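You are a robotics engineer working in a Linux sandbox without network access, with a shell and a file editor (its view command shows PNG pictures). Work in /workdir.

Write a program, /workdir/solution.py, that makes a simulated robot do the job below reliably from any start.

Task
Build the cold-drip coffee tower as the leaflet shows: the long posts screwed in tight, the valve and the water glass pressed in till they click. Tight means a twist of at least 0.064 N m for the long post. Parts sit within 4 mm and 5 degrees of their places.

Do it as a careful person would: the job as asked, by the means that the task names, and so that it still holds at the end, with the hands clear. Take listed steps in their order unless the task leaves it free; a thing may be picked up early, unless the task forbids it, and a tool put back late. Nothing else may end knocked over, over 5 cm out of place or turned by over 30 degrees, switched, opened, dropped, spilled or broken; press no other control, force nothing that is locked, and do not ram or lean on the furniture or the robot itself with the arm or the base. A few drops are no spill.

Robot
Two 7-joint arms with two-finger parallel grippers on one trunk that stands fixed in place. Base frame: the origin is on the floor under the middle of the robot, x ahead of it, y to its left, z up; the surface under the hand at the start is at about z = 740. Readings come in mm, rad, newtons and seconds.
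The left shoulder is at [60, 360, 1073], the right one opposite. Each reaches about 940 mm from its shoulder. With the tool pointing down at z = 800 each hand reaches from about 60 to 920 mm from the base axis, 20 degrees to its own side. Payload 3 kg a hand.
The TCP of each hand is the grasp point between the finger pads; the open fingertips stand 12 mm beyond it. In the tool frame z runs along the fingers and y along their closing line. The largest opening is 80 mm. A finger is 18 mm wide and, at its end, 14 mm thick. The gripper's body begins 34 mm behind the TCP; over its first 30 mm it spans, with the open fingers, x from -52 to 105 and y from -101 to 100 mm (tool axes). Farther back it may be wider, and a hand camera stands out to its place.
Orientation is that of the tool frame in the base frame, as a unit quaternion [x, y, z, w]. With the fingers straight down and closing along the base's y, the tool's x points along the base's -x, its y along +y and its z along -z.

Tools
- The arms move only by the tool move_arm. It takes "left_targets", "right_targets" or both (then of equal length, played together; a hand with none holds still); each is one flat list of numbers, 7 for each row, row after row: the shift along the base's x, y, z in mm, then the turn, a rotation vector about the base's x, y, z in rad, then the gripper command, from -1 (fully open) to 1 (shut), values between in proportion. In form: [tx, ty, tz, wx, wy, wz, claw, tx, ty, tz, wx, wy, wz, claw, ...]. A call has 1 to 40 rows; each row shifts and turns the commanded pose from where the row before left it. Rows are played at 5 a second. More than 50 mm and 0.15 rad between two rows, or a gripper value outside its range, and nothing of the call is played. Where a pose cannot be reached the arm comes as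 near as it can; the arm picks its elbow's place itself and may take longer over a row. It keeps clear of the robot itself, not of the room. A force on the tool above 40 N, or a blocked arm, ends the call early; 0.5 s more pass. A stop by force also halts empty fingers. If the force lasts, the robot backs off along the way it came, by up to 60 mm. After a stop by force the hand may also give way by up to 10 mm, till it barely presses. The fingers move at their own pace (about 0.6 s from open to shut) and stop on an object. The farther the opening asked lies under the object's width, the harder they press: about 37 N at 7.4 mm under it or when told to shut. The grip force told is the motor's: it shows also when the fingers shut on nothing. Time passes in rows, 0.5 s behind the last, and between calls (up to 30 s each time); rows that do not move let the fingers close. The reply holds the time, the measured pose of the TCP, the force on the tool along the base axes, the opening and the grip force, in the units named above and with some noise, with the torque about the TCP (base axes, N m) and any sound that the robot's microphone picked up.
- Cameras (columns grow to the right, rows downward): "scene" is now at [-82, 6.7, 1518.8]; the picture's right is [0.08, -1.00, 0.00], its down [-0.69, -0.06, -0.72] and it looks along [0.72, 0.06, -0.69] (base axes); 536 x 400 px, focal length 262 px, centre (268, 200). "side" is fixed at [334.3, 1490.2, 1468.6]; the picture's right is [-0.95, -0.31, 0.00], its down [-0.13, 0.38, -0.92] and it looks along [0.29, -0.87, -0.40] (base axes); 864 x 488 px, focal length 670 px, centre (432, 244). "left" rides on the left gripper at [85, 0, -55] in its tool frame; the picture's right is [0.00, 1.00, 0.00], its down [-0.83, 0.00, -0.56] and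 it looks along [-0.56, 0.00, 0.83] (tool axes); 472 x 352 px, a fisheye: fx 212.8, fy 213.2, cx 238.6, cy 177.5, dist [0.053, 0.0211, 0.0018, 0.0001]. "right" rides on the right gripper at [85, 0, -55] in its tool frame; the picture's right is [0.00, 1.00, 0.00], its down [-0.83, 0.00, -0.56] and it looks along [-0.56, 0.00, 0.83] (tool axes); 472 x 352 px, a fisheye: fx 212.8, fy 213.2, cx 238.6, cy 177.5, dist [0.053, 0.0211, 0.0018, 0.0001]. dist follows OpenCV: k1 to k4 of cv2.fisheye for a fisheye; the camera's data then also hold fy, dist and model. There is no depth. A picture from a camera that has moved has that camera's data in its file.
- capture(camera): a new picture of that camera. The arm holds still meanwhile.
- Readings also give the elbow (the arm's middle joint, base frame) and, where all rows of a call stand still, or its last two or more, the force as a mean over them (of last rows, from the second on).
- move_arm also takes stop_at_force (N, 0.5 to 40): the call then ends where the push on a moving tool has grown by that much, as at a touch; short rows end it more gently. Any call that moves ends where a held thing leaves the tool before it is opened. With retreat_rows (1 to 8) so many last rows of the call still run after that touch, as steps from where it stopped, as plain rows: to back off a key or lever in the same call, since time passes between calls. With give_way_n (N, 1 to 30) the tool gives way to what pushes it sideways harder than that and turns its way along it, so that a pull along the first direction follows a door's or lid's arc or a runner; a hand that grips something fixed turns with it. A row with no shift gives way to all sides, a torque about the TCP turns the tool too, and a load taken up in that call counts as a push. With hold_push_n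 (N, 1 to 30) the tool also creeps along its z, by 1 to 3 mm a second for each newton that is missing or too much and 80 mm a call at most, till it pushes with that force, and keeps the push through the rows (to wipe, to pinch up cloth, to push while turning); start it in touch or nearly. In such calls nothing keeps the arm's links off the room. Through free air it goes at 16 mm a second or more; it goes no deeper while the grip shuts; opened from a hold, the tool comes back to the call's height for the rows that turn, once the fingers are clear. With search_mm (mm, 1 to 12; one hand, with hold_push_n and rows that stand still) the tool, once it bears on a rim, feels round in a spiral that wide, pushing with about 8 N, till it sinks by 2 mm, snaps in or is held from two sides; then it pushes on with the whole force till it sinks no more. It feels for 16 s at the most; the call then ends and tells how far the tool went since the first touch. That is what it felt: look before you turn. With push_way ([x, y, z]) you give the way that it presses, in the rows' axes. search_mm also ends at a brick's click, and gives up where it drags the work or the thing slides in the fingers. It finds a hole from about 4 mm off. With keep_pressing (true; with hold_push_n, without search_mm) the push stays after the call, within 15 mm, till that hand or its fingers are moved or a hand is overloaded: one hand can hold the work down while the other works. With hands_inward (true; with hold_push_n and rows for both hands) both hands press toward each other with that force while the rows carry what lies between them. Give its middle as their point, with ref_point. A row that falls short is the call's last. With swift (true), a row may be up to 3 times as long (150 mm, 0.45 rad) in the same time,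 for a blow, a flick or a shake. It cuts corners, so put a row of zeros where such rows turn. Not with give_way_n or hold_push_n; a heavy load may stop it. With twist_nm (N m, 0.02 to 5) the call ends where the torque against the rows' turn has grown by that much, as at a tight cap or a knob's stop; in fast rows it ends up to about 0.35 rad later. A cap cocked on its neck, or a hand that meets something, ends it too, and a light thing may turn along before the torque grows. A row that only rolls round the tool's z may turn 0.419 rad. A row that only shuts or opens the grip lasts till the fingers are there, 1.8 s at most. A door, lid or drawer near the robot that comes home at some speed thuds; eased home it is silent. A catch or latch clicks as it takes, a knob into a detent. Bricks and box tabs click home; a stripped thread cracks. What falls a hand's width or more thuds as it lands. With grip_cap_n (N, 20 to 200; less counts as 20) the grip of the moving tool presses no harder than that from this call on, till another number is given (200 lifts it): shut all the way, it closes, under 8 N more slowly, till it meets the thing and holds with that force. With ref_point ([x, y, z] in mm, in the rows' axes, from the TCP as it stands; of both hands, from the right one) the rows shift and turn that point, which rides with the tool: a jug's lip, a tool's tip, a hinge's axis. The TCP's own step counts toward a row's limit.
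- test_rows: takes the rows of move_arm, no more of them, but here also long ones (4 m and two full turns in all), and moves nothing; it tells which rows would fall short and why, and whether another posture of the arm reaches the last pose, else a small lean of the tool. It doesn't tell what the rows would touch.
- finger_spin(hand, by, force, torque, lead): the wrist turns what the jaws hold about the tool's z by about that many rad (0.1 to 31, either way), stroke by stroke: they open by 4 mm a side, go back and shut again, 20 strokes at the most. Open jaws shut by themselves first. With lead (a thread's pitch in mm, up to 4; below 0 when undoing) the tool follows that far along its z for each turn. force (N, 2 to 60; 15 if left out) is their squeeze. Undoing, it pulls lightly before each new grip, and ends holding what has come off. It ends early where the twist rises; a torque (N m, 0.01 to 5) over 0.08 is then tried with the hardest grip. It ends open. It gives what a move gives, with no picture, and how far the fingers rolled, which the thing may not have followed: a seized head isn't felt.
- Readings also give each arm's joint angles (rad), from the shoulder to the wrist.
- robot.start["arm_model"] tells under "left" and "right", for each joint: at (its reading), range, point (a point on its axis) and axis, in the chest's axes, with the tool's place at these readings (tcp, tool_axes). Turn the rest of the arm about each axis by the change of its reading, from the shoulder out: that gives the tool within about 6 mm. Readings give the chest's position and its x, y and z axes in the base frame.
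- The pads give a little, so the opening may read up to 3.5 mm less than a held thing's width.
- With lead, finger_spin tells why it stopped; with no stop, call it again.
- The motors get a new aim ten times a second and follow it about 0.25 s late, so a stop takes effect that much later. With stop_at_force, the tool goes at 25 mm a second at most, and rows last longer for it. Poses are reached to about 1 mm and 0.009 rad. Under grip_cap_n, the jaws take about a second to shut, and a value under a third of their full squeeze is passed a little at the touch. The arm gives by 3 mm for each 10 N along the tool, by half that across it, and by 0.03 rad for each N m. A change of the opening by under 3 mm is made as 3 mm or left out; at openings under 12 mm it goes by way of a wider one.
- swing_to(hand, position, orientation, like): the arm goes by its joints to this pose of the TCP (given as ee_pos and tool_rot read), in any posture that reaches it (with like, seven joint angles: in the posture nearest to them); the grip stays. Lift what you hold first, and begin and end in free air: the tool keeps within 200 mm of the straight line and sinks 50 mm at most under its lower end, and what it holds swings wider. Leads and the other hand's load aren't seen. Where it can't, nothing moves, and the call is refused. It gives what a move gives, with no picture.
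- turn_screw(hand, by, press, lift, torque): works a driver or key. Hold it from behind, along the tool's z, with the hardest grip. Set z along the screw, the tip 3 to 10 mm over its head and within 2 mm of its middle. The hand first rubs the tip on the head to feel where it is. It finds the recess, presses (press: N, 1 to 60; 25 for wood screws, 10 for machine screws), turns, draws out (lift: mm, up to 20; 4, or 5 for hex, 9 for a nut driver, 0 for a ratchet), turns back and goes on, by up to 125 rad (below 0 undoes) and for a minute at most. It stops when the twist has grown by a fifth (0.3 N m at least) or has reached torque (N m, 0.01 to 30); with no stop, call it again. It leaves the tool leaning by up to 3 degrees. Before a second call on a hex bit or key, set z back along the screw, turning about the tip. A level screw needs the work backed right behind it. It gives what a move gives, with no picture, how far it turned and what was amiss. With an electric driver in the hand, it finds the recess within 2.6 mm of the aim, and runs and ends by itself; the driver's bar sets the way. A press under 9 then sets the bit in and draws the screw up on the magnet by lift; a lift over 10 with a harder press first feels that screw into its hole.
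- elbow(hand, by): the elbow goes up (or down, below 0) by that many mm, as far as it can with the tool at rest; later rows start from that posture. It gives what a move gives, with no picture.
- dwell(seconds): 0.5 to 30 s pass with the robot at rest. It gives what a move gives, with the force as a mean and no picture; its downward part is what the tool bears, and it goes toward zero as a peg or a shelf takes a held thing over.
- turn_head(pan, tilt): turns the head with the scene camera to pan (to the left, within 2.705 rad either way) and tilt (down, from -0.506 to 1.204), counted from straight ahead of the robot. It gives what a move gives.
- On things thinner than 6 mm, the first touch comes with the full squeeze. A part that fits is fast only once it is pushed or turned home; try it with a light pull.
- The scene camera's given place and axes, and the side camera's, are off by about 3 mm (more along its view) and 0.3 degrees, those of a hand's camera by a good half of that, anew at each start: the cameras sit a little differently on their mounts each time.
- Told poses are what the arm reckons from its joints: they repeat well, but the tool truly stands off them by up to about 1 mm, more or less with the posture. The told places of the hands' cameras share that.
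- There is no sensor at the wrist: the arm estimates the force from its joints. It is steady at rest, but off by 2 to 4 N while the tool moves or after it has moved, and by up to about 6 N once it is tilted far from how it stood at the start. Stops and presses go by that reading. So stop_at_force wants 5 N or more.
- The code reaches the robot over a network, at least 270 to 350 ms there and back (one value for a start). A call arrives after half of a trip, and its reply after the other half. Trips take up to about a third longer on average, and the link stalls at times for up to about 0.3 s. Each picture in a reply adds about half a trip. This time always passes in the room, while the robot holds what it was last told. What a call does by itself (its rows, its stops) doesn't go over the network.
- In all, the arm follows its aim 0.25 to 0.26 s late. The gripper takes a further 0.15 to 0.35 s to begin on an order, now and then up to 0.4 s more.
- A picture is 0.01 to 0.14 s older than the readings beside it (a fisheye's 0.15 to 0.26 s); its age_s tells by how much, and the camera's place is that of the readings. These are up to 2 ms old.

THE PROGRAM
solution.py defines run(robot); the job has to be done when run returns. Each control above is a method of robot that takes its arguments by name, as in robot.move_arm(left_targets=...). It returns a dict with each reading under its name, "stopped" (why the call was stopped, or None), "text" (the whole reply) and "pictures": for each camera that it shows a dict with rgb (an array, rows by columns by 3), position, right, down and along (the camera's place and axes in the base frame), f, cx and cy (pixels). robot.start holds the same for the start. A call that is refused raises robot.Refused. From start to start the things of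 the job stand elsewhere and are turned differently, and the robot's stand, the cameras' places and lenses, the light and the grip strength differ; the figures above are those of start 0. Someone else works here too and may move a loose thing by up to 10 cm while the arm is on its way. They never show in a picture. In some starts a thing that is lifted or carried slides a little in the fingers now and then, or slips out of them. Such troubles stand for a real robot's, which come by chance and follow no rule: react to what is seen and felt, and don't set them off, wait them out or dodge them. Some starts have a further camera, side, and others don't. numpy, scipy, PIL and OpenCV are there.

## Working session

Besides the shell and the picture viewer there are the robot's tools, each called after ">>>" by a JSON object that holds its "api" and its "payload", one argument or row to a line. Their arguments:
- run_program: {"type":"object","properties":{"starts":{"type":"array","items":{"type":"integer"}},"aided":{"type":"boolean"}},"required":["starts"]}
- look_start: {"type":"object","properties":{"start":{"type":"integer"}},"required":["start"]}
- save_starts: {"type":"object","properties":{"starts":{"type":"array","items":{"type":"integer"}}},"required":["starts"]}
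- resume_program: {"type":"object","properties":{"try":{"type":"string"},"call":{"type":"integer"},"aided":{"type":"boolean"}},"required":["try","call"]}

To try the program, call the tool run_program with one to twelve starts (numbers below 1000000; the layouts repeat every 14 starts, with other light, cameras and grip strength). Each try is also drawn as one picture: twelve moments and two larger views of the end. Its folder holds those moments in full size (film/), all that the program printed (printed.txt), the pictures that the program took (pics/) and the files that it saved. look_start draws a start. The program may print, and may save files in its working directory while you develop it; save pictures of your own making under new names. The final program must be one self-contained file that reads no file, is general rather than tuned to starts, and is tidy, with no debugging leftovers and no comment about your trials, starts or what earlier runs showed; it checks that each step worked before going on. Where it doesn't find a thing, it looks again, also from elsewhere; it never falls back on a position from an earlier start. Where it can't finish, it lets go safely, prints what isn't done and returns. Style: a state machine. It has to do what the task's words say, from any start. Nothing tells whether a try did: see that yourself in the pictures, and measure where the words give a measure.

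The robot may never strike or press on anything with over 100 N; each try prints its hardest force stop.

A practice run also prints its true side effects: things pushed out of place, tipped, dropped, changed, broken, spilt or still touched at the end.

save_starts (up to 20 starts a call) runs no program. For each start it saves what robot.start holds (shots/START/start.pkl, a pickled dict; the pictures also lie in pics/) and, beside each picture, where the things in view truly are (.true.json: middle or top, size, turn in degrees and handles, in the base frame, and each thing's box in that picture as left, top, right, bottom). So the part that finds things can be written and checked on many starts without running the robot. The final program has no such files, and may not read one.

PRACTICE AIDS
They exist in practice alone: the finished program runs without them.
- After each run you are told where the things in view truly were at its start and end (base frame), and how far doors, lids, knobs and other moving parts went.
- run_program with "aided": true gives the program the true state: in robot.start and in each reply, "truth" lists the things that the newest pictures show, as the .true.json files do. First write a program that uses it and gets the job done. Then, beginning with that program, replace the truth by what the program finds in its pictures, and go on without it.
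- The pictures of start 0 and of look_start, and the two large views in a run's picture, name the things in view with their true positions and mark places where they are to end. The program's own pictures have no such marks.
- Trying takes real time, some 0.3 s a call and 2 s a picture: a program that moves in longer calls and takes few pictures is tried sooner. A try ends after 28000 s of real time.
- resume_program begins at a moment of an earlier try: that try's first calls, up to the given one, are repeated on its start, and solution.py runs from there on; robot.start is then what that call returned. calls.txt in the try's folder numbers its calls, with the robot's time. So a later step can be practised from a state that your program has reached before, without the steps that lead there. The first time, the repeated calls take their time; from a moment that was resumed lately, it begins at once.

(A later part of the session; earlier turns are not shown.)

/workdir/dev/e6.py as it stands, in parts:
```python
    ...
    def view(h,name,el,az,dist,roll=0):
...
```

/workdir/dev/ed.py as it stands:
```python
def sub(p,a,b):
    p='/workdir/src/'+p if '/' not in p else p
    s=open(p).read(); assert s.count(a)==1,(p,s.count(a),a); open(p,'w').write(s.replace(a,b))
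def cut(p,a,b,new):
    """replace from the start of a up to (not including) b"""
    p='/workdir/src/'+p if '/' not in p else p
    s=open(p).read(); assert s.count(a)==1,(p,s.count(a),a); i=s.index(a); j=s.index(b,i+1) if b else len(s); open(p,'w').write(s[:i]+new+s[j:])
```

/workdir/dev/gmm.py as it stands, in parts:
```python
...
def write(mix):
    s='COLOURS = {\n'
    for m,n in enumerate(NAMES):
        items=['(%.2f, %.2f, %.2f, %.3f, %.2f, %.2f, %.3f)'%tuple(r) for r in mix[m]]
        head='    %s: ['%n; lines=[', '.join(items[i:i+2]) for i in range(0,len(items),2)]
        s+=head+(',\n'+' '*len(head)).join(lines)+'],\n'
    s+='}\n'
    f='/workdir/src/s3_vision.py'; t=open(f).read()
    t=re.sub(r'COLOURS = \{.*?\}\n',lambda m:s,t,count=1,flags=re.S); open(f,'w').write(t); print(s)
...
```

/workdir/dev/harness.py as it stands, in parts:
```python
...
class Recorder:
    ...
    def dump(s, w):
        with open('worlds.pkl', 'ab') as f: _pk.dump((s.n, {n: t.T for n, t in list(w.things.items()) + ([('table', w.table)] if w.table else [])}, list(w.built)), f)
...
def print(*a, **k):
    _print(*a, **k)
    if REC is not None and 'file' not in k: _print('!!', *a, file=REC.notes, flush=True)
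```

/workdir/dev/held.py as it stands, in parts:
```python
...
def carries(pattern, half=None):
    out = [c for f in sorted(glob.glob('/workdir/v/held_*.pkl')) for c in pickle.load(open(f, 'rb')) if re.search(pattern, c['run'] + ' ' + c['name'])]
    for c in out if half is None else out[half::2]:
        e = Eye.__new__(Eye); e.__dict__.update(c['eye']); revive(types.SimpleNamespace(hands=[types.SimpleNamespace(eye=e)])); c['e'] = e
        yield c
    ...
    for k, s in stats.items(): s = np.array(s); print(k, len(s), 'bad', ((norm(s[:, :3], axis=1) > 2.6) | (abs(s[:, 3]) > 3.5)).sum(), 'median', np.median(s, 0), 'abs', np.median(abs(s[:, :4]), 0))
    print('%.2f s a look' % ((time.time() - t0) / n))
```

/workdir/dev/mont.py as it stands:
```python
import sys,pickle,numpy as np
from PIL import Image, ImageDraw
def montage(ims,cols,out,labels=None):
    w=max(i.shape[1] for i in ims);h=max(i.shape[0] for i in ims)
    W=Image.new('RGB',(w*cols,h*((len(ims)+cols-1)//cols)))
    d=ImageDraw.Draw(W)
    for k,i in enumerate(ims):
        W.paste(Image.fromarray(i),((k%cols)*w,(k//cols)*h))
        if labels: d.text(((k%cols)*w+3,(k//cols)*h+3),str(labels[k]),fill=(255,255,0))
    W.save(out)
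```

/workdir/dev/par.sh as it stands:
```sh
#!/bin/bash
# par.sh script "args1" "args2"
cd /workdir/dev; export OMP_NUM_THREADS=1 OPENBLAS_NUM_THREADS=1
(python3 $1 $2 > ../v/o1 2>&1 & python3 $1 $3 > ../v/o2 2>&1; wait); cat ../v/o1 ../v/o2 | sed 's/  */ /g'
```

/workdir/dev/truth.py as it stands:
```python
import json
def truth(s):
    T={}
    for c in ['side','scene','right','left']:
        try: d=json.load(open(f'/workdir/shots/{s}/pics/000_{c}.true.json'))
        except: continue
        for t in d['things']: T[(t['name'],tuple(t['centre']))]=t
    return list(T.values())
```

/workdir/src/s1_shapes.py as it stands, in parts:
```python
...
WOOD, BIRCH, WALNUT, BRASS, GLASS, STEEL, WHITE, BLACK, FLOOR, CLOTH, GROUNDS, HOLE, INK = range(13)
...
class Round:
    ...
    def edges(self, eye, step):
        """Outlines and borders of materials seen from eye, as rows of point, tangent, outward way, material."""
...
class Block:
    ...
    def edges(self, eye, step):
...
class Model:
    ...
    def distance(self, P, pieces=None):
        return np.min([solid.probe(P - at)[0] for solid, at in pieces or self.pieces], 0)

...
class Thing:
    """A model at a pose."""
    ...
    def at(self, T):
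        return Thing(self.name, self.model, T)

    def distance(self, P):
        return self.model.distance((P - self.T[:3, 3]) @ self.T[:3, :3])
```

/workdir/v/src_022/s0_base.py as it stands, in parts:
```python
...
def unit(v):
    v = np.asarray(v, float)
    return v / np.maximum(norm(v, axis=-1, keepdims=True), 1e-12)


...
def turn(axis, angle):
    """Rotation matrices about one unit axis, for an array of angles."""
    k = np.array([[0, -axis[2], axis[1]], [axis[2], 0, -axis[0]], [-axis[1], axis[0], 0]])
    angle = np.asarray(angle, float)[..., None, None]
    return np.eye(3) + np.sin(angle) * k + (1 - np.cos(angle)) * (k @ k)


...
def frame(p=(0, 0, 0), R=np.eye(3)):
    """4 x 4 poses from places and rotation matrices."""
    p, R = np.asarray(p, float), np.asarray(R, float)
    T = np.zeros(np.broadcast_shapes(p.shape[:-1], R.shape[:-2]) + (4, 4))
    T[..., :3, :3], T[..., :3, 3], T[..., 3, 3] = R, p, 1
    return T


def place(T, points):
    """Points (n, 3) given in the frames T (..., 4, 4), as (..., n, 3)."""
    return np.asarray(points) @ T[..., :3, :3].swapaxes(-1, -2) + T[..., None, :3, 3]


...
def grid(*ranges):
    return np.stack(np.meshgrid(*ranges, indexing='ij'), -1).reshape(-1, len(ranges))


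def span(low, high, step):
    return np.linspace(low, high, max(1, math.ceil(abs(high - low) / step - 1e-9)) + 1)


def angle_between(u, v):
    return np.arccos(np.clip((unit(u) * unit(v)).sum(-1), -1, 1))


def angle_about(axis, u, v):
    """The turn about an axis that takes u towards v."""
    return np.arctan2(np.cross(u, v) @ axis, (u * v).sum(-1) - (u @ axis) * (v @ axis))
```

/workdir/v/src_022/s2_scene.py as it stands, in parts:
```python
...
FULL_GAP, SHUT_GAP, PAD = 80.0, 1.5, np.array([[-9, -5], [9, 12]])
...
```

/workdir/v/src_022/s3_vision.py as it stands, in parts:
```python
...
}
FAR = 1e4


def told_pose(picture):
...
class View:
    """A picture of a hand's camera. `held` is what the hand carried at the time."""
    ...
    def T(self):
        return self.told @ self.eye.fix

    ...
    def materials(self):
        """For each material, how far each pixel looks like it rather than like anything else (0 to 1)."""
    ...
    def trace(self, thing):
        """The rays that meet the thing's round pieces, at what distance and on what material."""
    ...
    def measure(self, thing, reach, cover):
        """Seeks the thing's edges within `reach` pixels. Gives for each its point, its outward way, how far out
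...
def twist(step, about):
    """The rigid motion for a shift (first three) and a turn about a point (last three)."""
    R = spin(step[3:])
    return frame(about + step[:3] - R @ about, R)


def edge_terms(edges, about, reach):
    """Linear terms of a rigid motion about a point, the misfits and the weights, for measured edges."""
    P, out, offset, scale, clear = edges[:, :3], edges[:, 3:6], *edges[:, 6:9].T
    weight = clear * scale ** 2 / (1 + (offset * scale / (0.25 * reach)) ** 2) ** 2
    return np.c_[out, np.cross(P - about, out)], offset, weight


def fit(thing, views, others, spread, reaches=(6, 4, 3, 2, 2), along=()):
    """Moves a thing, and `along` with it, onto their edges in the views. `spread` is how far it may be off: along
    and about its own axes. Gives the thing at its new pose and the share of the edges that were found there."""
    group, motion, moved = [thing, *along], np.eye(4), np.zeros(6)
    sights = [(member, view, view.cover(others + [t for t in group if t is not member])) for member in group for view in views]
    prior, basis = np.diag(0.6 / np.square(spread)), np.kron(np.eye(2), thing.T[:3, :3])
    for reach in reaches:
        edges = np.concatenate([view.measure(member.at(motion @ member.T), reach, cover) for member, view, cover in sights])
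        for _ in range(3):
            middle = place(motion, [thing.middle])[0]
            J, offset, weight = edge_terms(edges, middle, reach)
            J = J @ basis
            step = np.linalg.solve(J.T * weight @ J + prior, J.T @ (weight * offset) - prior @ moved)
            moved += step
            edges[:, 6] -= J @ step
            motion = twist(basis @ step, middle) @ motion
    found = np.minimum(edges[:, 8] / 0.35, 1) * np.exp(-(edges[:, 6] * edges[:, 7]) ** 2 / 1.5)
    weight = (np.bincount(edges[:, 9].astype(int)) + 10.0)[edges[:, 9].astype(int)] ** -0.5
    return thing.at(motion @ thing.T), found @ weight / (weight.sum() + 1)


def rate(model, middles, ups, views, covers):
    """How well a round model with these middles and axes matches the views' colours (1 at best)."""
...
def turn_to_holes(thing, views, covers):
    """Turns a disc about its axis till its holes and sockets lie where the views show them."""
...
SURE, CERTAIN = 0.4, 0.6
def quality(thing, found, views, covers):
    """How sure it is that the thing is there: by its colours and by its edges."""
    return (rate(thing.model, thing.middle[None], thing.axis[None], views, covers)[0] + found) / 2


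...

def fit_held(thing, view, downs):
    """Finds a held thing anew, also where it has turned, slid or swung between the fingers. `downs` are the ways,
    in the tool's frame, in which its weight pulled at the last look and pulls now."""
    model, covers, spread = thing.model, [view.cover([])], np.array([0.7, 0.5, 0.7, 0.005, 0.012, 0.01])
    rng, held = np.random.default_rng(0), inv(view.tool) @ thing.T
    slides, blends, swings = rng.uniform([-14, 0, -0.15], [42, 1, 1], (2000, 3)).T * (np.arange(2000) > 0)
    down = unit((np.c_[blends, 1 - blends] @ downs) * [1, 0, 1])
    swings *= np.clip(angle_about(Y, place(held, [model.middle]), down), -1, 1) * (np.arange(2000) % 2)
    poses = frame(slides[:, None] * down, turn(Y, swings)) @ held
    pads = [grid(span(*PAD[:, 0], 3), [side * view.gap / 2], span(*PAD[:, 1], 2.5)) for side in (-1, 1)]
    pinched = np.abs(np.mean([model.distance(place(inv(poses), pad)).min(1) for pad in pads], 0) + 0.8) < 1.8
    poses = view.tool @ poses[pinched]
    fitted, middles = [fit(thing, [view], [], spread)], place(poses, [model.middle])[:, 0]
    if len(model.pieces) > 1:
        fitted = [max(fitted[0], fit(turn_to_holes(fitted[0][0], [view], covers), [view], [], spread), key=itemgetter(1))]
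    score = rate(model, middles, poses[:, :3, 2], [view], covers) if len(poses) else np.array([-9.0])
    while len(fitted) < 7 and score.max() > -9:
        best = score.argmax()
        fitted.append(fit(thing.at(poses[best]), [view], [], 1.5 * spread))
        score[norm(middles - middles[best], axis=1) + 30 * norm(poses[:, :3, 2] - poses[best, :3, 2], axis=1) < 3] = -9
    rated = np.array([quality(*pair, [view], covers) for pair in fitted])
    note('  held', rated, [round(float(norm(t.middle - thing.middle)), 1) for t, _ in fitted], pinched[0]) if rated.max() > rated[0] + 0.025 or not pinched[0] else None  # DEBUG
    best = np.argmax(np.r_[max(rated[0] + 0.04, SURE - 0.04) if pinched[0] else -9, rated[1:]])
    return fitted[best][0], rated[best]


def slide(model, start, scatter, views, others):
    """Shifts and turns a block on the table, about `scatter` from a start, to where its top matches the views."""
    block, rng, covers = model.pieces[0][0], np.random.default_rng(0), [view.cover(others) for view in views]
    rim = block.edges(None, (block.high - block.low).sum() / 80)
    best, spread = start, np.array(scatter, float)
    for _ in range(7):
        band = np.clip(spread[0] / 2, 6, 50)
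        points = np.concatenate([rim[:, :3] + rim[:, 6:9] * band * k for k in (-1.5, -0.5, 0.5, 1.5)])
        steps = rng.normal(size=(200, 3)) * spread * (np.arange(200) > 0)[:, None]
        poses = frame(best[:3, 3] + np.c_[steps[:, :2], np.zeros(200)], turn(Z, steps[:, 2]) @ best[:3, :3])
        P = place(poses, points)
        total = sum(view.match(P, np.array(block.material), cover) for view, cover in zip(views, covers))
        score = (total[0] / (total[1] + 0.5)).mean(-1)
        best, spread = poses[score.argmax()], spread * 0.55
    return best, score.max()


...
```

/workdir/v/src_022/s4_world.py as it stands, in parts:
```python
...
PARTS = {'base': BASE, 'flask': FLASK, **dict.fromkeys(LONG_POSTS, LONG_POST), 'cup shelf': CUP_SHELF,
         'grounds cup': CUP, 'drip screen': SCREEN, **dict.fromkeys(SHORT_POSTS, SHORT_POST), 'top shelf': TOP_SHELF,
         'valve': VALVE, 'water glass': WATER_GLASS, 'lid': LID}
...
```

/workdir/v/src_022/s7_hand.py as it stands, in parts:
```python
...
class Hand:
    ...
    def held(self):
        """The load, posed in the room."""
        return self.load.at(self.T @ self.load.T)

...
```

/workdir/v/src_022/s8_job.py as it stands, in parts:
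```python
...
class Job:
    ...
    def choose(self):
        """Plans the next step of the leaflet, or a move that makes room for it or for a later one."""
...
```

View /workdir/v/hv.png

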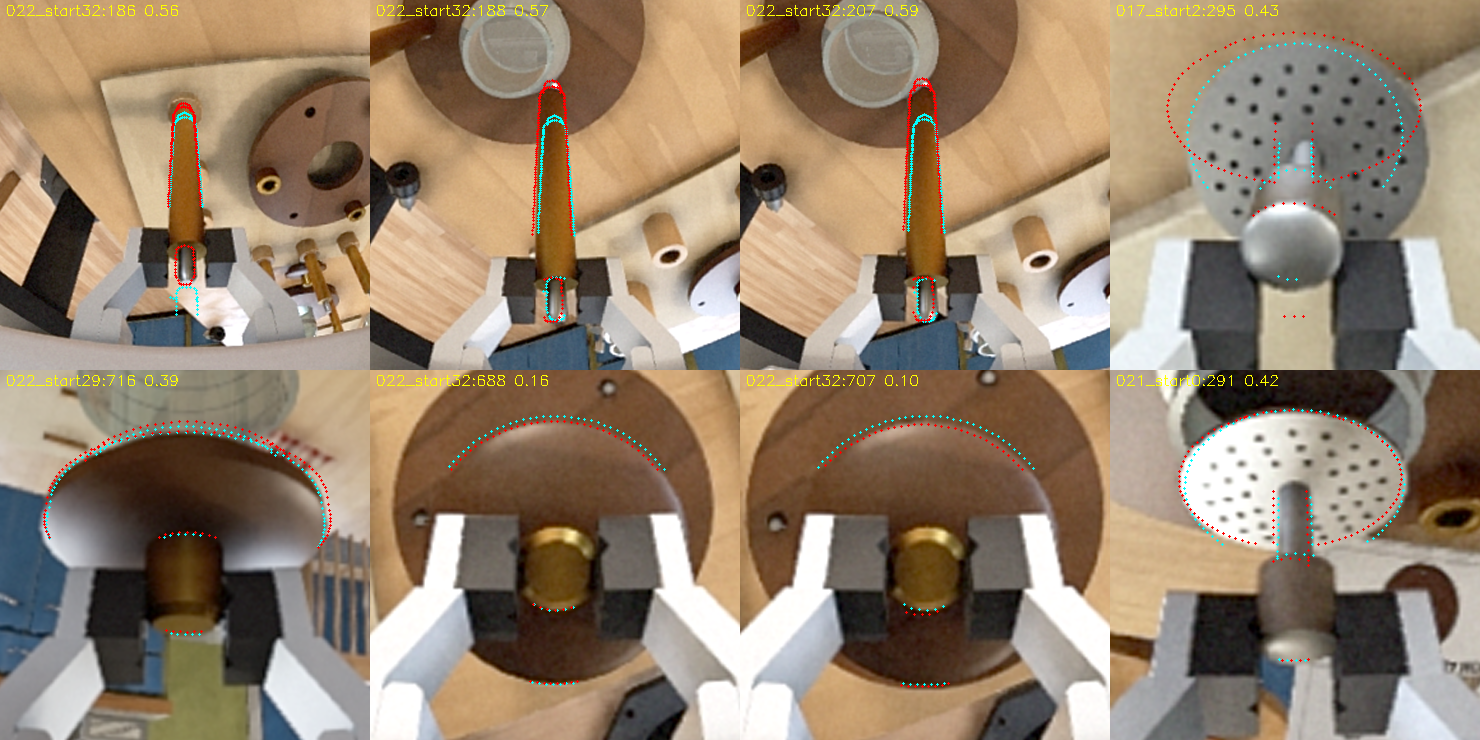

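```bash
cd /workdir/dev; cat > slid.py <<'EOF'
"""slid.py PATTERN half: fit_held with the prior put off as by a slide or swing; the reference is the recorded estimate where that was right"""
from held import *
rng = np.random.default_rng(1)
stats = {}; t0 = time.time(); n = 0; out = []
for c in carries(sys.argv[1], int(sys.argv[2]) if len(sys.argv) > 2 else None):
    load, down = Thing(c['name'], PARTS[c['name']], c['T']), c['down']; kind = c['name'].rstrip(' 123')
    for i, pic, gap, truth, state in c['looks'][:2]:
        v = View(pic, c['e'], gap); downs, down = np.array([down, -v.tool[2, :3]]), -v.tool[2, :3]
        t = load.at(v.tool @ load.T)
        if not truth or norm(truth['centre'] - t.middle) > 3.5 or abs(truth['tilt'] - np.degrees(angle_between(t.axis, Z))) > 3: break
        d = unit(down * [1, 0, 1]); rng = np.random.default_rng(i)
        s = rng.uniform(6, 20); a = rng.uniform(0.15, 0.5) * (np.sign(angle_about(Y, place(load.T, [load.model.middle])[0], d)) or 1)
        for what, M in (('none', np.eye(4)), ('slide', frame(s * d)), ('swing', frame(R=turn(Y, a)))):
            if what == 'swing' and abs(angle_about(Y, place(load.T, [load.model.middle])[0], d)) < 0.3: M = frame(R=turn(Y, a / 2))
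            prior = load.at(v.tool @ inv(M) @ load.T)
            pads = [grid(span(*PAD[:, 0], 3), [side * gap / 2], span(*PAD[:, 1], 2.5)) for side in (-1, 1)]
            if what != 'none' and abs(np.mean([prior.distance(place(v.tool, p)).min() for p in pads]) + 0.8) > 1.8: continue
            f, q = fit_held(prior, v, downs); n += 1
            e = norm(place(f.T, [[0, 0, 0]]) - place(t.T, [[0, 0, 0]])); dt = np.degrees(angle_between(f.axis, t.axis))
            ok = e < (3 if what == 'none' else 4.5) and dt < 5
            stats.setdefault(kind, {}).setdefault(what, []).append(ok)
            if not ok: out.append('%s:%d %s %s q%.2f e%.0f t%.0f' % (c['run'], i, kind, what, q, e, dt))
pickle.dump((stats, out), open('/workdir/v/slid_%s.pkl' % (sys.argv[2] if len(sys.argv) > 2 else 0), 'wb')); print('%.2f s a look' % ((time.time() - t0) / n))
EOF
cat > slid.sh <<'EOF'
#!/bin/bash
cd /workdir/dev; ./par.sh slid.py "${1:-.} 0" "${1:-.} 1" | head -${3:-1}
python3 - <<PY
import pickle
R=[pickle.load(open('/workdir/v/slid_%d.pkl'%k,'rb')) for k in (0,1)]
tot={}
for kind in sorted({k for r in R for k in r[0]}):
    row=[]
    for w in ('none','slide','swing'):
        a=sum((r[0].get(kind,{}).get(w,[]) for r in R),[]); row.append('%s %d/%d'%(w,len(a)-sum(a),len(a))); tot.setdefault(w,[]).extend(a)
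    print('%-12s'%kind,*row)
print('BAD',{w:'%d/%d'%(len(a)-sum(a),len(a)) for w,a in tot.items()})
if '$2': print(*[l for r in R for l in r[1] if '$2' in l][:24],sep='\n')
PY
EOF
chmod +x slid.sh; time ./slid.sh . none
```

```text
0.29 s a look
cup shelf    none 0/24 slide 3/19 swing 15/24
drip screen  none 3/28 slide 6/28 swing 6/28
flask        none 0/19 slide 0/19 swing 0/19
grounds cup  none 0/23 slide 2/23 swing 0/23
lid          none 1/19 slide 0/0 swing 9/19
long post    none 1/72 slide 1/72 swing 16/72
short post   none 2/66 slide 4/66 swing 7/66
top shelf    none 0/24 slide 0/0 swing 0/24
valve        none 8/35 slide 14/35 swing 16/35
water glass  none 2/29 slide 6/29 swing 9/29
BAD {'none': '17/339', 'slide': '36/291', 'swing': '78/339'}
021_start0:394 valve none q0.49 e13 t17
021_start0:396 valve none q0.58 e19 t22
021_start7:421 valve none q0.66 e7 t3
022_start29:536 water glass none q0.74 e13 t11
022_start29:538 water glass none q0.80 e16 t13
022_start29:716 lid none q0.37 e3 t3
022_start35:444 valve none q0.62 e4 t3
017_start2:424 valve none q0.52 e32 t44
017_start3:448 valve none q0.53 e3 t4
021_start0:289 drip screen none q0.42 e5 t8
021_start7:313 drip screen none q0.54 e4 t3
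021_start7:315 drip screen none q0.48 e3 t2
022_start29:422 short post none q0.58 e5 t4
022_start29:424 short post none q0.58 e10 t7
022_start32:355 long post none q0.66 e4 t2
022_start32:567 valve none q0.54 e4 t9
022_start32:569 valve none q0.54 e4 t10
real	2m35.893s
user	4m14.689s
sys	0m7.261s
```

```bash
cd /workdir; cp -r src v/src_023a; ./py - <<'EOF'
from ed import *
sub('s3_vision.py', """    group, motion, moved = [thing, *along], np.eye(4), np.zeros(6)
""", """    group, motion, moved = [thing, *along], np.eye(4), np.zeros(7)
""")
sub('s3_vision.py', """    prior, basis = np.diag(0.6 / np.square(spread)), np.kron(np.eye(2), thing.T[:3, :3])
""", """    prior, basis = np.diag(0.6 / np.square([*spread, SWELL])), np.kron(np.eye(2), thing.T[:3, :3])
""")
sub('s3_vision.py', """        for _ in range(3):
            middle = place(motion, [thing.middle])[0]
            J, offset, weight = edge_terms(edges, middle, reach)
            J = J @ basis
""", """        edges[:, 6] -= moved[6] * (edges[:, 9] != INK)
        for _ in range(3):
            middle = place(motion, [thing.middle])[0]
            J, offset, weight = edge_terms(edges, middle, reach)
            J = np.c_[J @ basis, edges[:, 9] != INK]
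""")
sub('s3_vision.py', "twist(basis @ step, middle)", "twist(basis @ step[:6], middle)")
sub('s3_vision.py', "FAR = 1e4\n", "FAR = 1e4\nSWELL = float(os.environ.get('SWELL', 0.2)); TOL = float(os.environ.get('TOL', 0))  # DEBUG\n")
sub('s3_vision.py', "np.exp(-(edges[:, 6] * edges[:, 7]) ** 2 / 1.5)", "np.exp(-edges[:, 6] ** 2 / (1.5 / edges[:, 7] ** 2 + TOL))")
EOF
cd dev; for p in "0.001 0.3" "0.15 0" "0.15 0.3"; do set -- $p; echo $p; SWELL=$1 TOL=$2 ./slid.sh 'valve|glass|screen|lid' | tail -5; done
```

```text
0.001 0.3
drip screen  none 3/28 slide 5/28 swing 6/28
lid          none 1/19 slide 0/0 swing 8/19
valve        none 7/35 slide 14/35 swing 16/35
water glass  none 2/29 slide 6/29 swing 9/29
BAD {'none': '13/111', 'slide': '25/92', 'swing': '39/111'}
0.15 0
drip screen  none 2/28 slide 5/28 swing 6/28
lid          none 0/19 slide 0/0 swing 10/19
valve        none 8/35 slide 13/35 swing 17/35
water glass  none 2/29 slide 6/29 swing 9/29
BAD {'none': '12/111', 'slide': '24/92', 'swing': '42/111'}
0.15 0.3
drip screen  none 2/28 slide 6/28 swing 5/28
lid          none 0/19 slide 0/0 swing 8/19
valve        none 7/35 slide 13/35 swing 19/35
water glass  none 2/29 slide 6/29 swing 9/29
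BAD {'none': '11/111', 'slide': '25/92', 'swing': '41/111'}
```

```bash
cd /workdir/dev; cat > hq.py <<'EOF'
"""hq.py RUN:call ...: all hypotheses of fit_held from the grasp's prior"""
from held import *
import lab
for a in sys.argv[1:]:
    pat, call = a.split(':')
    for c in carries(pat):
        load, down = Thing(c['name'], PARTS[c['name']], c['T']), c['down']
        for i, pic, gap, truth, state in c['looks']:
            v = View(pic, c['e'], gap); downs, down = np.array([down, -v.tool[2, :3]]), -v.tool[2, :3]
            if i != int(call): continue
            t = load.at(v.tool @ load.T); print(a, c['name'], 'prior err', ((truth['centre'] - t.middle) @ v.tool[:3, :3]).round(1), 'down', down.round(2))
            q0 = lab.quality
            def q(thing, found, views, covers):
                r = q0(thing, found, views, covers)
                print('   q %.2f found %.2f rate %.2f' % (r, found, 2 * r - found), 'err', ((truth['centre'] - thing.middle) @ v.tool[:3, :3]).round(1), 'tilt %.0f' % (truth['tilt'] - np.degrees(angle_between(thing.axis, Z)))); return r
            lab.quality = q; fit_held(t, v, downs); lab.quality = q0
EOF
SWELL=0.15 TOL=0.3 python3 hq.py 021_start7:421 022_start29:536 022_start32:567 021_start0:394 022_start32:186 022_start29:422 2>&1 | sed 's/  */ /g'
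```

```text
021_start7:421 valve prior err [-1.9 0.1 1.5] down [-0.71 -0.02 0.7 ]
 q 0.62 found 0.69 rate 0.55 err [-1.8 0.4 1.4] tilt 1
 q 0.68 found 0.67 rate 0.69 err [ 5.1 0.7 -7. ] tilt -3
 q 0.65 found 0.61 rate 0.69 err [ 7.5 0.3 -9.1] tilt -2
 q 0.69 found 0.72 rate 0.67 err [ 3.1 0.7 -4.9] tilt -3
 q 0.63 found 0.60 rate 0.66 err [ 9.7 0.1 -10.6] tilt 0
 q 0.66 found 0.68 rate 0.64 err [ 5.1 0.5 -5.7] tilt 0
 q 0.66 found 0.70 rate 0.63 err [ 2.9 0.5 -3.8] tilt -0
022_start29:536 water glass prior err [-0.2 -0.5 0.4] down [ 0.47 -0.32 0.82]
 q 0.68 found 0.85 rate 0.52 err [-0. -1. 0.6] tilt 0
 q 0.50 found 0.82 rate 0.17 err [-5. -1.1 -5.2] tilt 14
 q 0.76 found 0.82 rate 0.70 err [-3.5 -1.1 -3.8] tilt 11
 q 0.41 found 0.16 rate 0.66 err [-13.7 -0.9 -16.2] tilt 17
 q 0.40 found 0.16 rate 0.64 err [ -9.8 -0.6 -13.8] tilt 9
 q 0.40 found 0.17 rate 0.63 err [-15.2 -0.6 -16.6] tilt 20
 q 0.40 found 0.18 rate 0.62 err [-12.1 -0.3 -16.3] tilt 12
022_start32:567 valve prior err [0.2 0.6 1.3] down [-0.01 0.02 1. ]
 q 0.52 found 0.53 rate 0.50 err [-0.1 -0. 1.2] tilt 0
 q 0.57 found 0.55 rate 0.59 err [-0.8 -0.4 0.1] tilt -9
 q 0.40 found 0.33 rate 0.47 err [ 0.5 -0.5 -4.2] tilt 3
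 q 0.52 found 0.53 rate 0.51 err [-1.5 -0.3 0.1] tilt -14
 q 0.61 found 0.63 rate 0.58 err [-0.9 -0.3 1.8] tilt -5
 q 0.53 found 0.51 rate 0.54 err [-0.5 -0.4 -2.2] tilt -10
 q 0.50 found 0.48 rate 0.52 err [ 0.6 -0.5 -2.4] tilt 0
021_start0:394 valve prior err [0.9 0.1 1.3] down [-0. 0.39 0.92]
 q 0.41 found 0.40 rate 0.42 err [1.1 0. 1.7] tilt 0
 q 0.46 found 0.43 rate 0.50 err [-3.4 -0.3 0. ] tilt 12
 q 0.52 found 0.46 rate 0.57 err [-4.2 -0.2 -1.5] tilt 15
 q 0.46 found 0.42 rate 0.50 err [-0.7 -0.3 2. ] tilt 4
 q 0.49 found 0.47 rate 0.51 err [-1.7 -0.2 1.4] tilt 7
 q 0.39 found 0.24 rate 0.53 err [-5.2 0.2 0.3] tilt 16
 q 0.34 found 0.21 rate 0.48 err [0.9 0.1 6.1] tilt 0
022_start32:186 long post 3 prior err [-0.7 -0.2 18.6] down [0. 0. 1.]
 q 0.57 found 0.61 rate 0.53 err [-0.7 -0.6 18.5] tilt -0
 q 0.59 found 0.63 rate 0.55 err [-1. -0.6 7.2] tilt -1
 q 0.60 found 0.68 rate 0.52 err [-0.4 -0.5 1.4] tilt -1
 q 0.60 found 0.66 rate 0.55 err [-1.4 -0.5 3.5] tilt -1
 q 0.60 found 0.63 rate 0.58 err [-0.9 -0.6 10.4] tilt -1
 q 0.57 found 0.61 rate 0.54 err [-0.9 -0.7 18.6] tilt -1
 q 0.56 found 0.63 rate 0.49 err [-1. -0.7 28.8] tilt -1
022_start29:422 short post 1 prior err [-0. 0.7 2. ] down [0.25 0.01 0.97]
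 q 0.57 found 0.74 rate 0.40 err [-0. 0.5 2.3] tilt 0
 q 0.57 found 0.65 rate 0.48 err [-2.2 0.5 -1.4] tilt 8
 q 0.55 found 0.65 rate 0.46 err [-2.8 0.5 -2.8] tilt 11
 q 0.61 found 0.70 rate 0.51 err [-1.3 0.5 0.8] tilt 4
 q 0.54 found 0.70 rate 0.39 err [-4.3 0.5 -4.2] tilt 16
 q 0.53 found 0.62 rate 0.45 err [0. 0.5 1.3] tilt 1
 q 0.45 found 0.43 rate 0.47 err [-0.8 0.6 -1.5] tilt 3
```

```bash
cd /workdir; ./py - <<'EOF'
from ed import *
sub('s3_vision.py', """    slides, blends, swings = rng.uniform([-14, 0, -0.15], [42, 1, 1], (2000, 3)).T * (np.arange(2000) > 0)
    down = unit((np.c_[blends, 1 - blends] @ downs) * [1, 0, 1])
    swings *= np.clip(angle_about(Y, place(held, [model.middle]), down), -1, 1) * (np.arange(2000) % 2)
    poses = frame(slides[:, None] * down, turn(Y, swings)) @ held
""", """    slides, blends, swings, tilts = rng.uniform([-12, 0, 0, -0.3], [36, 1, 1, 0.3], (2000, 4)).T * (np.arange(2000) > 0)
    down, kind = unit((np.c_[blends, 1 - blends] @ downs) * [1, 0, 1]), np.arange(2000) % 4
    swings *= np.clip(angle_about(Y, place(held, [model.middle]), down), -1, 1)
    poses = frame((slides * (kind > 0))[:, None] * down, turn(Y, np.choose(kind, [swings + tilts, 0, swings, tilts]))) @ held
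""")
sub('s3_vision.py', "os.environ.get('SWELL', 0.2)", "os.environ.get('SWELL', 0.15)")
sub('s3_vision.py', "os.environ.get('TOL', 0)", "os.environ.get('TOL', 0.3)")
EOF
cd dev; cat > slid2.py <<'EOF'
"""dumps features of all hypotheses"""
from held import *
import lab
q0 = lab.quality; rows = []
def features(thing, v):
    cover = v.cover([]); E = v.measure(thing, 2, cover)
    rays, dist, mat = v.trace(thing); seen = cover[0].ravel()[rays] > dist - 4
    r, c = np.unravel_index(rays[seen], v.eye.shape); p = v.materials[mat[seen], 2 * r, 2 * c]
    return np.c_[E[:, 6:], E[:, 3:6] @ thing.axis, E[:, 3:6] @ v.tool[:3, 1]].astype(np.float32), np.c_[p, mat[seen]].astype(np.float32)
out = []
for c in carries(sys.argv[1], int(sys.argv[2])):
    load, down = Thing(c['name'], PARTS[c['name']], c['T']), c['down']; kind = c['name'].rstrip(' 123')
    for i, pic, gap, truth, state in c['looks'][:2]:
        v = View(pic, c['e'], gap); downs, down = np.array([down, -v.tool[2, :3]]), -v.tool[2, :3]
        t = load.at(v.tool @ load.T)
        if not truth or norm(truth['centre'] - t.middle) > 3.5 or abs(truth['tilt'] - np.degrees(angle_between(t.axis, Z))) > 3 or (c['run'], i) == ('017_start2', 424): break
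        d = unit(down * [1, 0, 1]); rng = np.random.default_rng(i); hang = angle_about(Y, place(load.T, [load.model.middle])[0], d)
        s = rng.uniform(6, 20); a = rng.uniform(0.15, 0.5) * (np.sign(hang) or 1) * (1 if abs(hang) > 0.3 else 0.5)
        for what, M in (('none', np.eye(4)), ('slide', frame(s * d)), ('swing', frame(R=turn(Y, a)))):
            prior = load.at(v.tool @ inv(M) @ load.T)
            pads = [grid(span(*PAD[:, 0], 3), [side * gap / 2], span(*PAD[:, 1], 2.5)) for side in (-1, 1)]
            if what != 'none' and abs(np.mean([prior.distance(place(v.tool, p)).min() for p in pads]) + 0.8) > 1.8: continue
            hyp = []
            def q(thing, found, views, covers):
                r = q0(thing, found, views, covers); E, P = features(thing, v)
                hyp.append(dict(found=found, rate=2 * r - found, E=E, P=P, e=norm(thing.T[:3, 3] - t.T[:3, 3]), dt=np.degrees(angle_between(thing.axis, t.axis)),
                                move=norm(thing.middle - prior.middle), turn=np.degrees(angle_between(thing.axis, prior.axis)))); return r
            lab.quality = q; fit_held(prior, v, downs)
            out.append(dict(id='%s:%d' % (c['run'], i), kind=kind, what=what, hyp=hyp))
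pickle.dump(out, open('/workdir/v/slid2_%s.pkl' % sys.argv[2], 'wb'))
EOF
time ./par.sh slid2.py ". 0" ". 1"
```

```text
real	3m47.086s
user	6m8.120s
sys	0m7.791s
```

```bash
cd /workdir/dev; cat > slid3.py <<'EOF'
import pickle, numpy as np, collections
C = sum((pickle.load(open('/workdir/v/slid2_%d.pkl' % k, 'rb')) for k in (0, 1)), [])
def good(c, h): return h['e'] < (3 if c['what'] == 'none' else 4.5) and h['dt'] < 5
def found(h, tol=0.3, ends=False, power=0.5, c0=10, drop_y=0):
    off, sc, clear, mat, ax, y = h['E'].T
    if not len(off): return 0
    f = np.minimum(clear / 0.35, 1) * np.exp(-off ** 2 / (1.5 / sc ** 2 + tol))
    g = mat.astype(int) + (13 * np.round(ax * 0.9 + 1).astype(int) if ends else 0)
    w = (np.bincount(g) + float(c0))[g] ** -power * (1 - drop_y * y ** 2)
    return f @ w / (w.sum() + c0 ** (0.5 - power))
def dense(h): return (2 * h['P'][:, 0] - 1).sum()
def report(name, score, margins, table=False):
    S = [np.array([score(c, h) for h in c['hyp']]) for c in C]; best = None
    for m in margins:
        bad = collections.Counter(); by = collections.Counter()
        for c, s in zip(C, S):
            s = s.copy(); s[0] += m
            if not good(c, c['hyp'][s.argmax()]): bad[c['what']] += 1; by[c['kind'], c['what']] += 1
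        cost = 4 * bad['none'] + 2 * bad['slide'] + bad['swing']
        if best is None or cost < best[0]: best = cost, m, dict(bad), by
    print('%-34s' % name, best[:3])
    if table: print(sorted(best[3].items()))
if __name__ == '__main__':
    print('n', collections.Counter(c['what'] for c in C), 'no good hyp', collections.Counter((c['kind'], c['what']) for c in C if not any(good(c, h) for h in c['hyp'])))
    M = np.arange(0, 0.2, 0.01)
    for w in (0, 0.3, 0.5, 1): report('found/rate %.1f' % w, lambda c, h: (1 - w) * h['found'] + w * h['rate'], M)
    for kw in (dict(), dict(ends=True), dict(drop_y=0.7), dict(ends=True, drop_y=0.7), dict(drop_y=0.9), dict(ends=True, power=1), dict(tol=0), dict(tol=1)):
        for w in (0.2, 0.4): report(str(kw) + str(w), lambda c, h: (1 - w) * found(h, **kw) + w * h['rate'], M)
    for w in (0.1, 0.2, 0.4):
        report('dense %.1f' % w, lambda c, h: (1 - w) * found(h, drop_y=0.7) + w * dense(h) / (len(c['hyp'][0]['P']) + 50), M)
        report('mean dense %.1f' % w, lambda c, h: (1 - w) * found(h, drop_y=0.7) + w * dense(h) / (len(h['P']) + 50), M)
EOF
python3 slid3.py
```

```text
n Counter({'none': 337, 'swing': 337, 'slide': 289}) no good hyp Counter({('long post', 'slide'): 24, ('long post', 'swing'): 24, ('valve', 'slide'): 12, ('valve', 'swing'): 9, ('cup shelf', 'swing'): 8, ('water glass', 'slide'): 6, ('drip screen', 'slide'): 5, ('water glass', 'swing'): 4, ('drip screen', 'swing'): 3, ('short post', 'slide'): 3, ('short post', 'swing'): 3, ('lid', 'swing'): 2})
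found/rate 0.0                     (217, np.float64(0.09), {'slide': 64, 'swing': 77, 'none': 3})
found/rate 0.3                     (230, np.float64(0.07), {'slide': 65, 'swing': 80, 'none': 5})
found/rate 0.5                     (258, np.float64(0.07), {'slide': 68, 'swing': 86, 'none': 9})
found/rate 1.0                     (719, np.float64(0.17), {'swing': 271, 'none': 14, 'slide': 196})
{}0.2                              (223, np.float64(0.07), {'slide': 65, 'swing': 73, 'none': 5})
{}0.4                              (234, np.float64(0.08), {'slide': 66, 'swing': 82, 'none': 5})
{'ends': True}0.2                  (221, np.float64(0.05), {'slide': 62, 'swing': 69, 'none': 7})
{'ends': True}0.4                  (240, np.float64(0.1), {'slide': 68, 'swing': 88, 'none': 4})
{'drop_y': 0.7}0.2                 (229, np.float64(0.14), {'slide': 67, 'swing': 95})
{'drop_y': 0.7}0.4                 (247, np.float64(0.09), {'slide': 69, 'swing': 85, 'none': 6})
{'ends': True, 'drop_y': 0.7}0.2   (232, np.float64(0.14), {'slide': 68, 'swing': 96})
{'ends': True, 'drop_y': 0.7}0.4   (250, np.float64(0.11), {'slide': 70, 'swing': 94, 'none': 4})
{'drop_y': 0.9}0.2                 (248, np.float64(0.14), {'slide': 70, 'swing': 100, 'none': 2})
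{'drop_y': 0.9}0.4                 (258, np.float64(0.1), {'slide': 71, 'swing': 92, 'none': 6})
{'ends': True, 'power': 1}0.2      (232, np.float64(0.05), {'slide': 63, 'swing': 74, 'none': 8})
{'ends': True, 'power': 1}0.4      (254, np.float64(0.07), {'slide': 71, 'swing': 84, 'none': 7})
{'tol': 0}0.2                      (216, np.float64(0.1), {'slide': 64, 'swing': 80, 'none': 2})
{'tol': 0}0.4                      (230, np.float64(0.07), {'slide': 68, 'swing': 78, 'none': 4})
{'tol': 1}0.2                      (228, np.float64(0.05), {'slide': 64, 'swing': 72, 'none': 7})
{'tol': 1}0.4                      (240, np.float64(0.09), {'slide': 67, 'swing': 86, 'none': 5})
dense 0.1                          (229, np.float64(0.12), {'slide': 67, 'swing': 91, 'none': 1})
mean dense 0.1                     (228, np.float64(0.14), {'slide': 67, 'swing': 94})
dense 0.2                          (230, np.float64(0.13), {'slide': 68, 'swing': 94})
mean dense 0.2                     (231, np.float64(0.14), {'slide': 68, 'swing': 95})
dense 0.4                          (231, np.float64(0.1), {'slide': 66, 'swing': 91, 'none': 2})
mean dense 0.4                     (241, np.float64(0.09), {'slide': 69, 'swing': 91, 'none': 3})
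```

```bash
cd /workdir; ./py - <<'EOF'
from ed import *
cut('s3_vision.py', "def fit_held(", "def slide(", '''def slips(held, gap, downs):
    """Poses, in the tool's frame, that a held thing may have come to between the fingers, and the kind of each:
    swung or levered, slid, slid and swung, slid and levered. The first is the pose that it had."""
    count, rng = 2400, np.random.default_rng(0)
    slides, blends, swings, tilts = rng.uniform([-12, 0, 0, -0.3], [36, 1, 1, 0.3], (count, 4)).T * (np.arange(count) > 0)
    down, kind = unit((np.c_[blends, 1 - blends] @ downs) * [1, 0, 1]), np.arange(count) % 4
    swings *= np.clip(angle_about(Y, held.middle[None], down), -1, 1)
    poses = frame((slides * (kind > 0))[:, None] * down, turn(Y, np.choose(kind, [swings + tilts, 0, swings, tilts]))) @ held.T
    pads = [grid(span(*PAD[:, 0], 3), [side * gap / 2], span(*PAD[:, 1], 2.5)) for side in (-1, 1)]
    pinched = np.abs(np.mean([held.model.distance(place(inv(poses), pad)).min(1) for pad in pads], 0) + 0.8) < 1.8
    return poses, kind, pinched


def fit_held(thing, view, downs):
    """Finds a held thing anew, also where it has turned, slid or swung between the fingers. `downs` are the ways,
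    in the tool's frame, in which its weight pulled at the last look and pulls now."""
    model, covers, spread = thing.model, [view.cover([])], np.array([0.7, 0.5, 0.7, 0.005, 0.012, 0.01])
    poses, kinds, pinched = slips(thing.at(inv(view.tool) @ thing.T), view.gap, downs)
    poses = view.tool @ poses
    fitted, middles = [fit(thing, [view], [], spread)], place(poses, [model.middle])[:, 0]
    if len(model.pieces) > 1:
        fitted = [max(fitted[0], fit(turn_to_holes(fitted[0][0], [view], covers), [view], [], spread), key=itemgetter(1))]
    score, best = np.where(pinched, rate(model, middles, poses[:, :3, 2], [view], covers), -9), 0
    for kind in (0, 1, 0, 1, 2, 3) * 3:
        score[norm(middles - middles[best], axis=1) + 30 * norm(poses[:, :3, 2] - poses[best, :3, 2], axis=1) < 3.5] = -9
        best = np.where(kinds == kind, score, -10).argmax()
        if score[best] > -9:
            fitted.append(fit(thing.at(poses[best]), [view], [], 1.5 * spread))
    rated = np.array([quality(*pair, [view], covers) for pair in fitted])
    best = np.argmax(np.r_[max(rated[0] + 0.04, SURE - 0.04) if pinched[0] else -9, rated[1:]])
    return fitted[best][0], rated[best]


''')
EOF
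cd dev; time ./par.sh slid2.py ". 0" ". 1"; python3 slid3.py | head -12
```

```text
n Counter({'none': 337, 'swing': 337, 'slide': 289}) no good hyp Counter({('cup shelf', 'swing'): 6, ('long post', 'swing'): 2, ('valve', 'swing'): 2})
found/rate 0.0                     (69, np.float64(0.09), {'swing': 37, 'slide': 8, 'none': 4})
found/rate 0.3                     (103, np.float64(0.09), {'slide': 18, 'swing': 51, 'none': 4})
found/rate 0.5                     (159, np.float64(0.1), {'slide': 32, 'swing': 75, 'none': 5})
found/rate 1.0                     (737, np.float64(0.19), {'swing': 277, 'slide': 210, 'none': 10})
{}0.2                              (84, np.float64(0.1), {'slide': 13, 'swing': 42, 'none': 4})
{}0.4                              (118, np.float64(0.1), {'slide': 23, 'swing': 56, 'none': 4})
{'ends': True}0.2                  (90, np.float64(0.1), {'slide': 14, 'swing': 46, 'none': 4})
{'ends': True}0.4                  (119, np.float64(0.09), {'slide': 21, 'swing': 53, 'none': 6})
{'drop_y': 0.7}0.2                 (91, np.float64(0.11), {'slide': 16, 'swing': 47, 'none': 3})
{'drop_y': 0.7}0.4                 (118, np.float64(0.11), {'slide': 23, 'swing': 56, 'none': 4})
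{'ends': True, 'drop_y': 0.7}0.2   (100, np.float64(0.13), {'slide': 17, 'swing': 58, 'none': 2})
real	7m53.122s
user	13m37.320s
sys	0m11.135s
```

```bash
cd /workdir/dev; cat > slid4.py <<'EOF'
from slid3 import *
M = np.arange(0, 0.2, 0.01)
for w in (0, 0.05, 0.1):
  for k in (0, 0.001, 0.002): report('w %.2f move %.3f' % (w, k), lambda c, h: (1 - w) * h['found'] + w * h['rate'] - k * (h['move'] + 0.5 * h['turn']), M)
for kw in (dict(ends=True), dict(tol=0), dict(tol=0.1), dict(tol=0.6), dict(drop_y=0.4)): report(str(kw), lambda c, h: found(h, **kw), M)
for c in C:
    s = np.array([h['found'] for h in c['hyp']]); s[0] += 0.09; h = c['hyp'][s.argmax()]
    if not good(c, h) and (c['what'] != 'swing' or h['dt'] > 9):
        g = max([x['found'] for x in c['hyp'] if good(c, x)], default=0)
        print(c['id'], c['kind'], c['what'], 'kept' if s.argmax() == 0 else 'moved', 'prior %.2f best %.2f good %.2f e%.0f t%.0f' % (c['hyp'][0]['found'], h['found'], g, h['e'], h['dt']))
import collections
F = collections.defaultdict(list)
for c in C:
    if c['what'] == 'none': F[c['kind']].append(c['hyp'][0]['found'])
print({k: np.percentile(v, [0, 10, 50, 90]).round(2).tolist() for k, v in F.items()})
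print('prior found when moved', np.percentile([c['hyp'][0]['found'] for c in C if c['what'] != 'none' and not good(c, c['hyp'][0])], [50, 90, 97, 100]))
EOF
python3 slid4.py
```

```text
w 0.00 move 0.000                  (69, np.float64(0.09), {'swing': 37, 'slide': 8, 'none': 4})
w 0.00 move 0.001                  (68, np.float64(0.09), {'swing': 38, 'slide': 7, 'none': 4})
w 0.00 move 0.002                  (68, np.float64(0.09), {'swing': 42, 'slide': 5, 'none': 4})
w 0.05 move 0.000                  (71, np.float64(0.09), {'swing': 39, 'slide': 8, 'none': 4})
w 0.05 move 0.001                  (72, np.float64(0.09), {'swing': 38, 'slide': 9, 'none': 4})
w 0.05 move 0.002                  (69, np.float64(0.08), {'swing': 39, 'slide': 7, 'none': 4})
w 0.10 move 0.000                  (77, np.float64(0.08), {'swing': 37, 'slide': 12, 'none': 4})
w 0.10 move 0.001                  (70, np.float64(0.08), {'swing': 38, 'slide': 8, 'none': 4})
w 0.10 move 0.002                  (73, np.float64(0.08), {'swing': 41, 'slide': 8, 'none': 4})
{'ends': True}                     (80, np.float64(0.11), {'swing': 40, 'slide': 12, 'none': 4})
{'tol': 0}                         (71, np.float64(0.11), {'swing': 39, 'slide': 12, 'none': 2})
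{'tol': 0.1}                       (69, np.float64(0.1), {'swing': 37, 'slide': 10, 'none': 3})
{'tol': 0.6}                       (71, np.float64(0.09), {'swing': 39, 'slide': 8, 'none': 4})
{'drop_y': 0.4}                    (75, np.float64(0.11), {'swing': 41, 'slide': 11, 'none': 3})
017_start2:78 long post slide kept prior 0.64 best 0.64 good 0.71 e12 t0
017_start3:333 short post none moved prior 0.57 best 0.73 good 0.57 e4 t4
017_start3:335 short post none moved prior 0.52 best 0.70 good 0.52 e5 t4
017_start3:470 water glass swing kept prior 0.44 best 0.44 good 0.48 e13 t11
017_start3:472 water glass swing moved prior 0.38 best 0.56 good 0.55 e17 t14
017_start6:624 valve slide moved prior 0.26 best 0.44 good 0.43 e8 t0
021_start0:394 valve slide moved prior 0.24 best 0.44 good 0.44 e12 t15
021_start0:394 valve swing moved prior 0.22 best 0.56 good 0.44 e6 t9
021_start0:396 valve none moved prior 0.53 best 0.67 good 0.53 e15 t19
021_start0:396 valve slide moved prior 0.25 best 0.71 good 0.56 e21 t21
021_start0:440 water glass slide kept prior 0.51 best 0.51 good 0.55 e20 t1
022_start29:536 water glass slide moved prior 0.18 best 0.85 good 0.85 e19 t16
022_start29:538 water glass swing kept prior 0.85 best 0.85 good 0.88 e17 t14
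022_start32:418 cup shelf swing kept prior 0.27 best 0.27 good 0.00 e5 t29
021_start0:477 lid swing moved prior 0.39 best 0.48 good 0.41 e3 t10
021_start0:479 lid none moved prior 0.62 best 0.75 good 0.66 e2 t6
021_start12:271 cup shelf swing moved prior 0.22 best 0.41 good 0.00 e6 t9
021_start12:273 cup shelf swing kept prior 0.23 best 0.23 good 0.00 e4 t25
022_start29:422 short post swing moved prior 0.31 best 0.73 good 0.63 e20 t16
022_start29:424 short post swing kept prior 0.68 best 0.68 good 0.75 e15 t13
022_start32:355 long post slide moved prior 0.61 best 0.74 good 0.73 e5 t1
022_start32:569 valve slide moved prior 0.21 best 0.55 good 0.52 e5 t12
022_start35:293 cup shelf swing moved prior 0.23 best 0.34 good 0.00 e1 t9
{'flask': [0.74, 0.78, 0.81, 0.83], 'long post': [0.67, 0.72, 0.78, 0.83], 'cup shelf': [0.59, 0.65, 0.68, 0.73], 'drip screen': [0.41, 0.51, 0.64, 0.71], 'short post': [0.52, 0.67, 0.75, 0.8], 'top shelf': [0.67, 0.69, 0.72, 0.77], 'water glass': [0.48, 0.73, 0.81, 0.86], 'lid': [0.4, 0.51, 0.6, 0.71], 'grounds cup': [0.61, 0.64, 0.74, 0.82], 'valve': [0.4, 0.54, 0.67, 0.73]}
prior found when moved [0.37351516 0.60637959 0.64562376 0.86290522]
```

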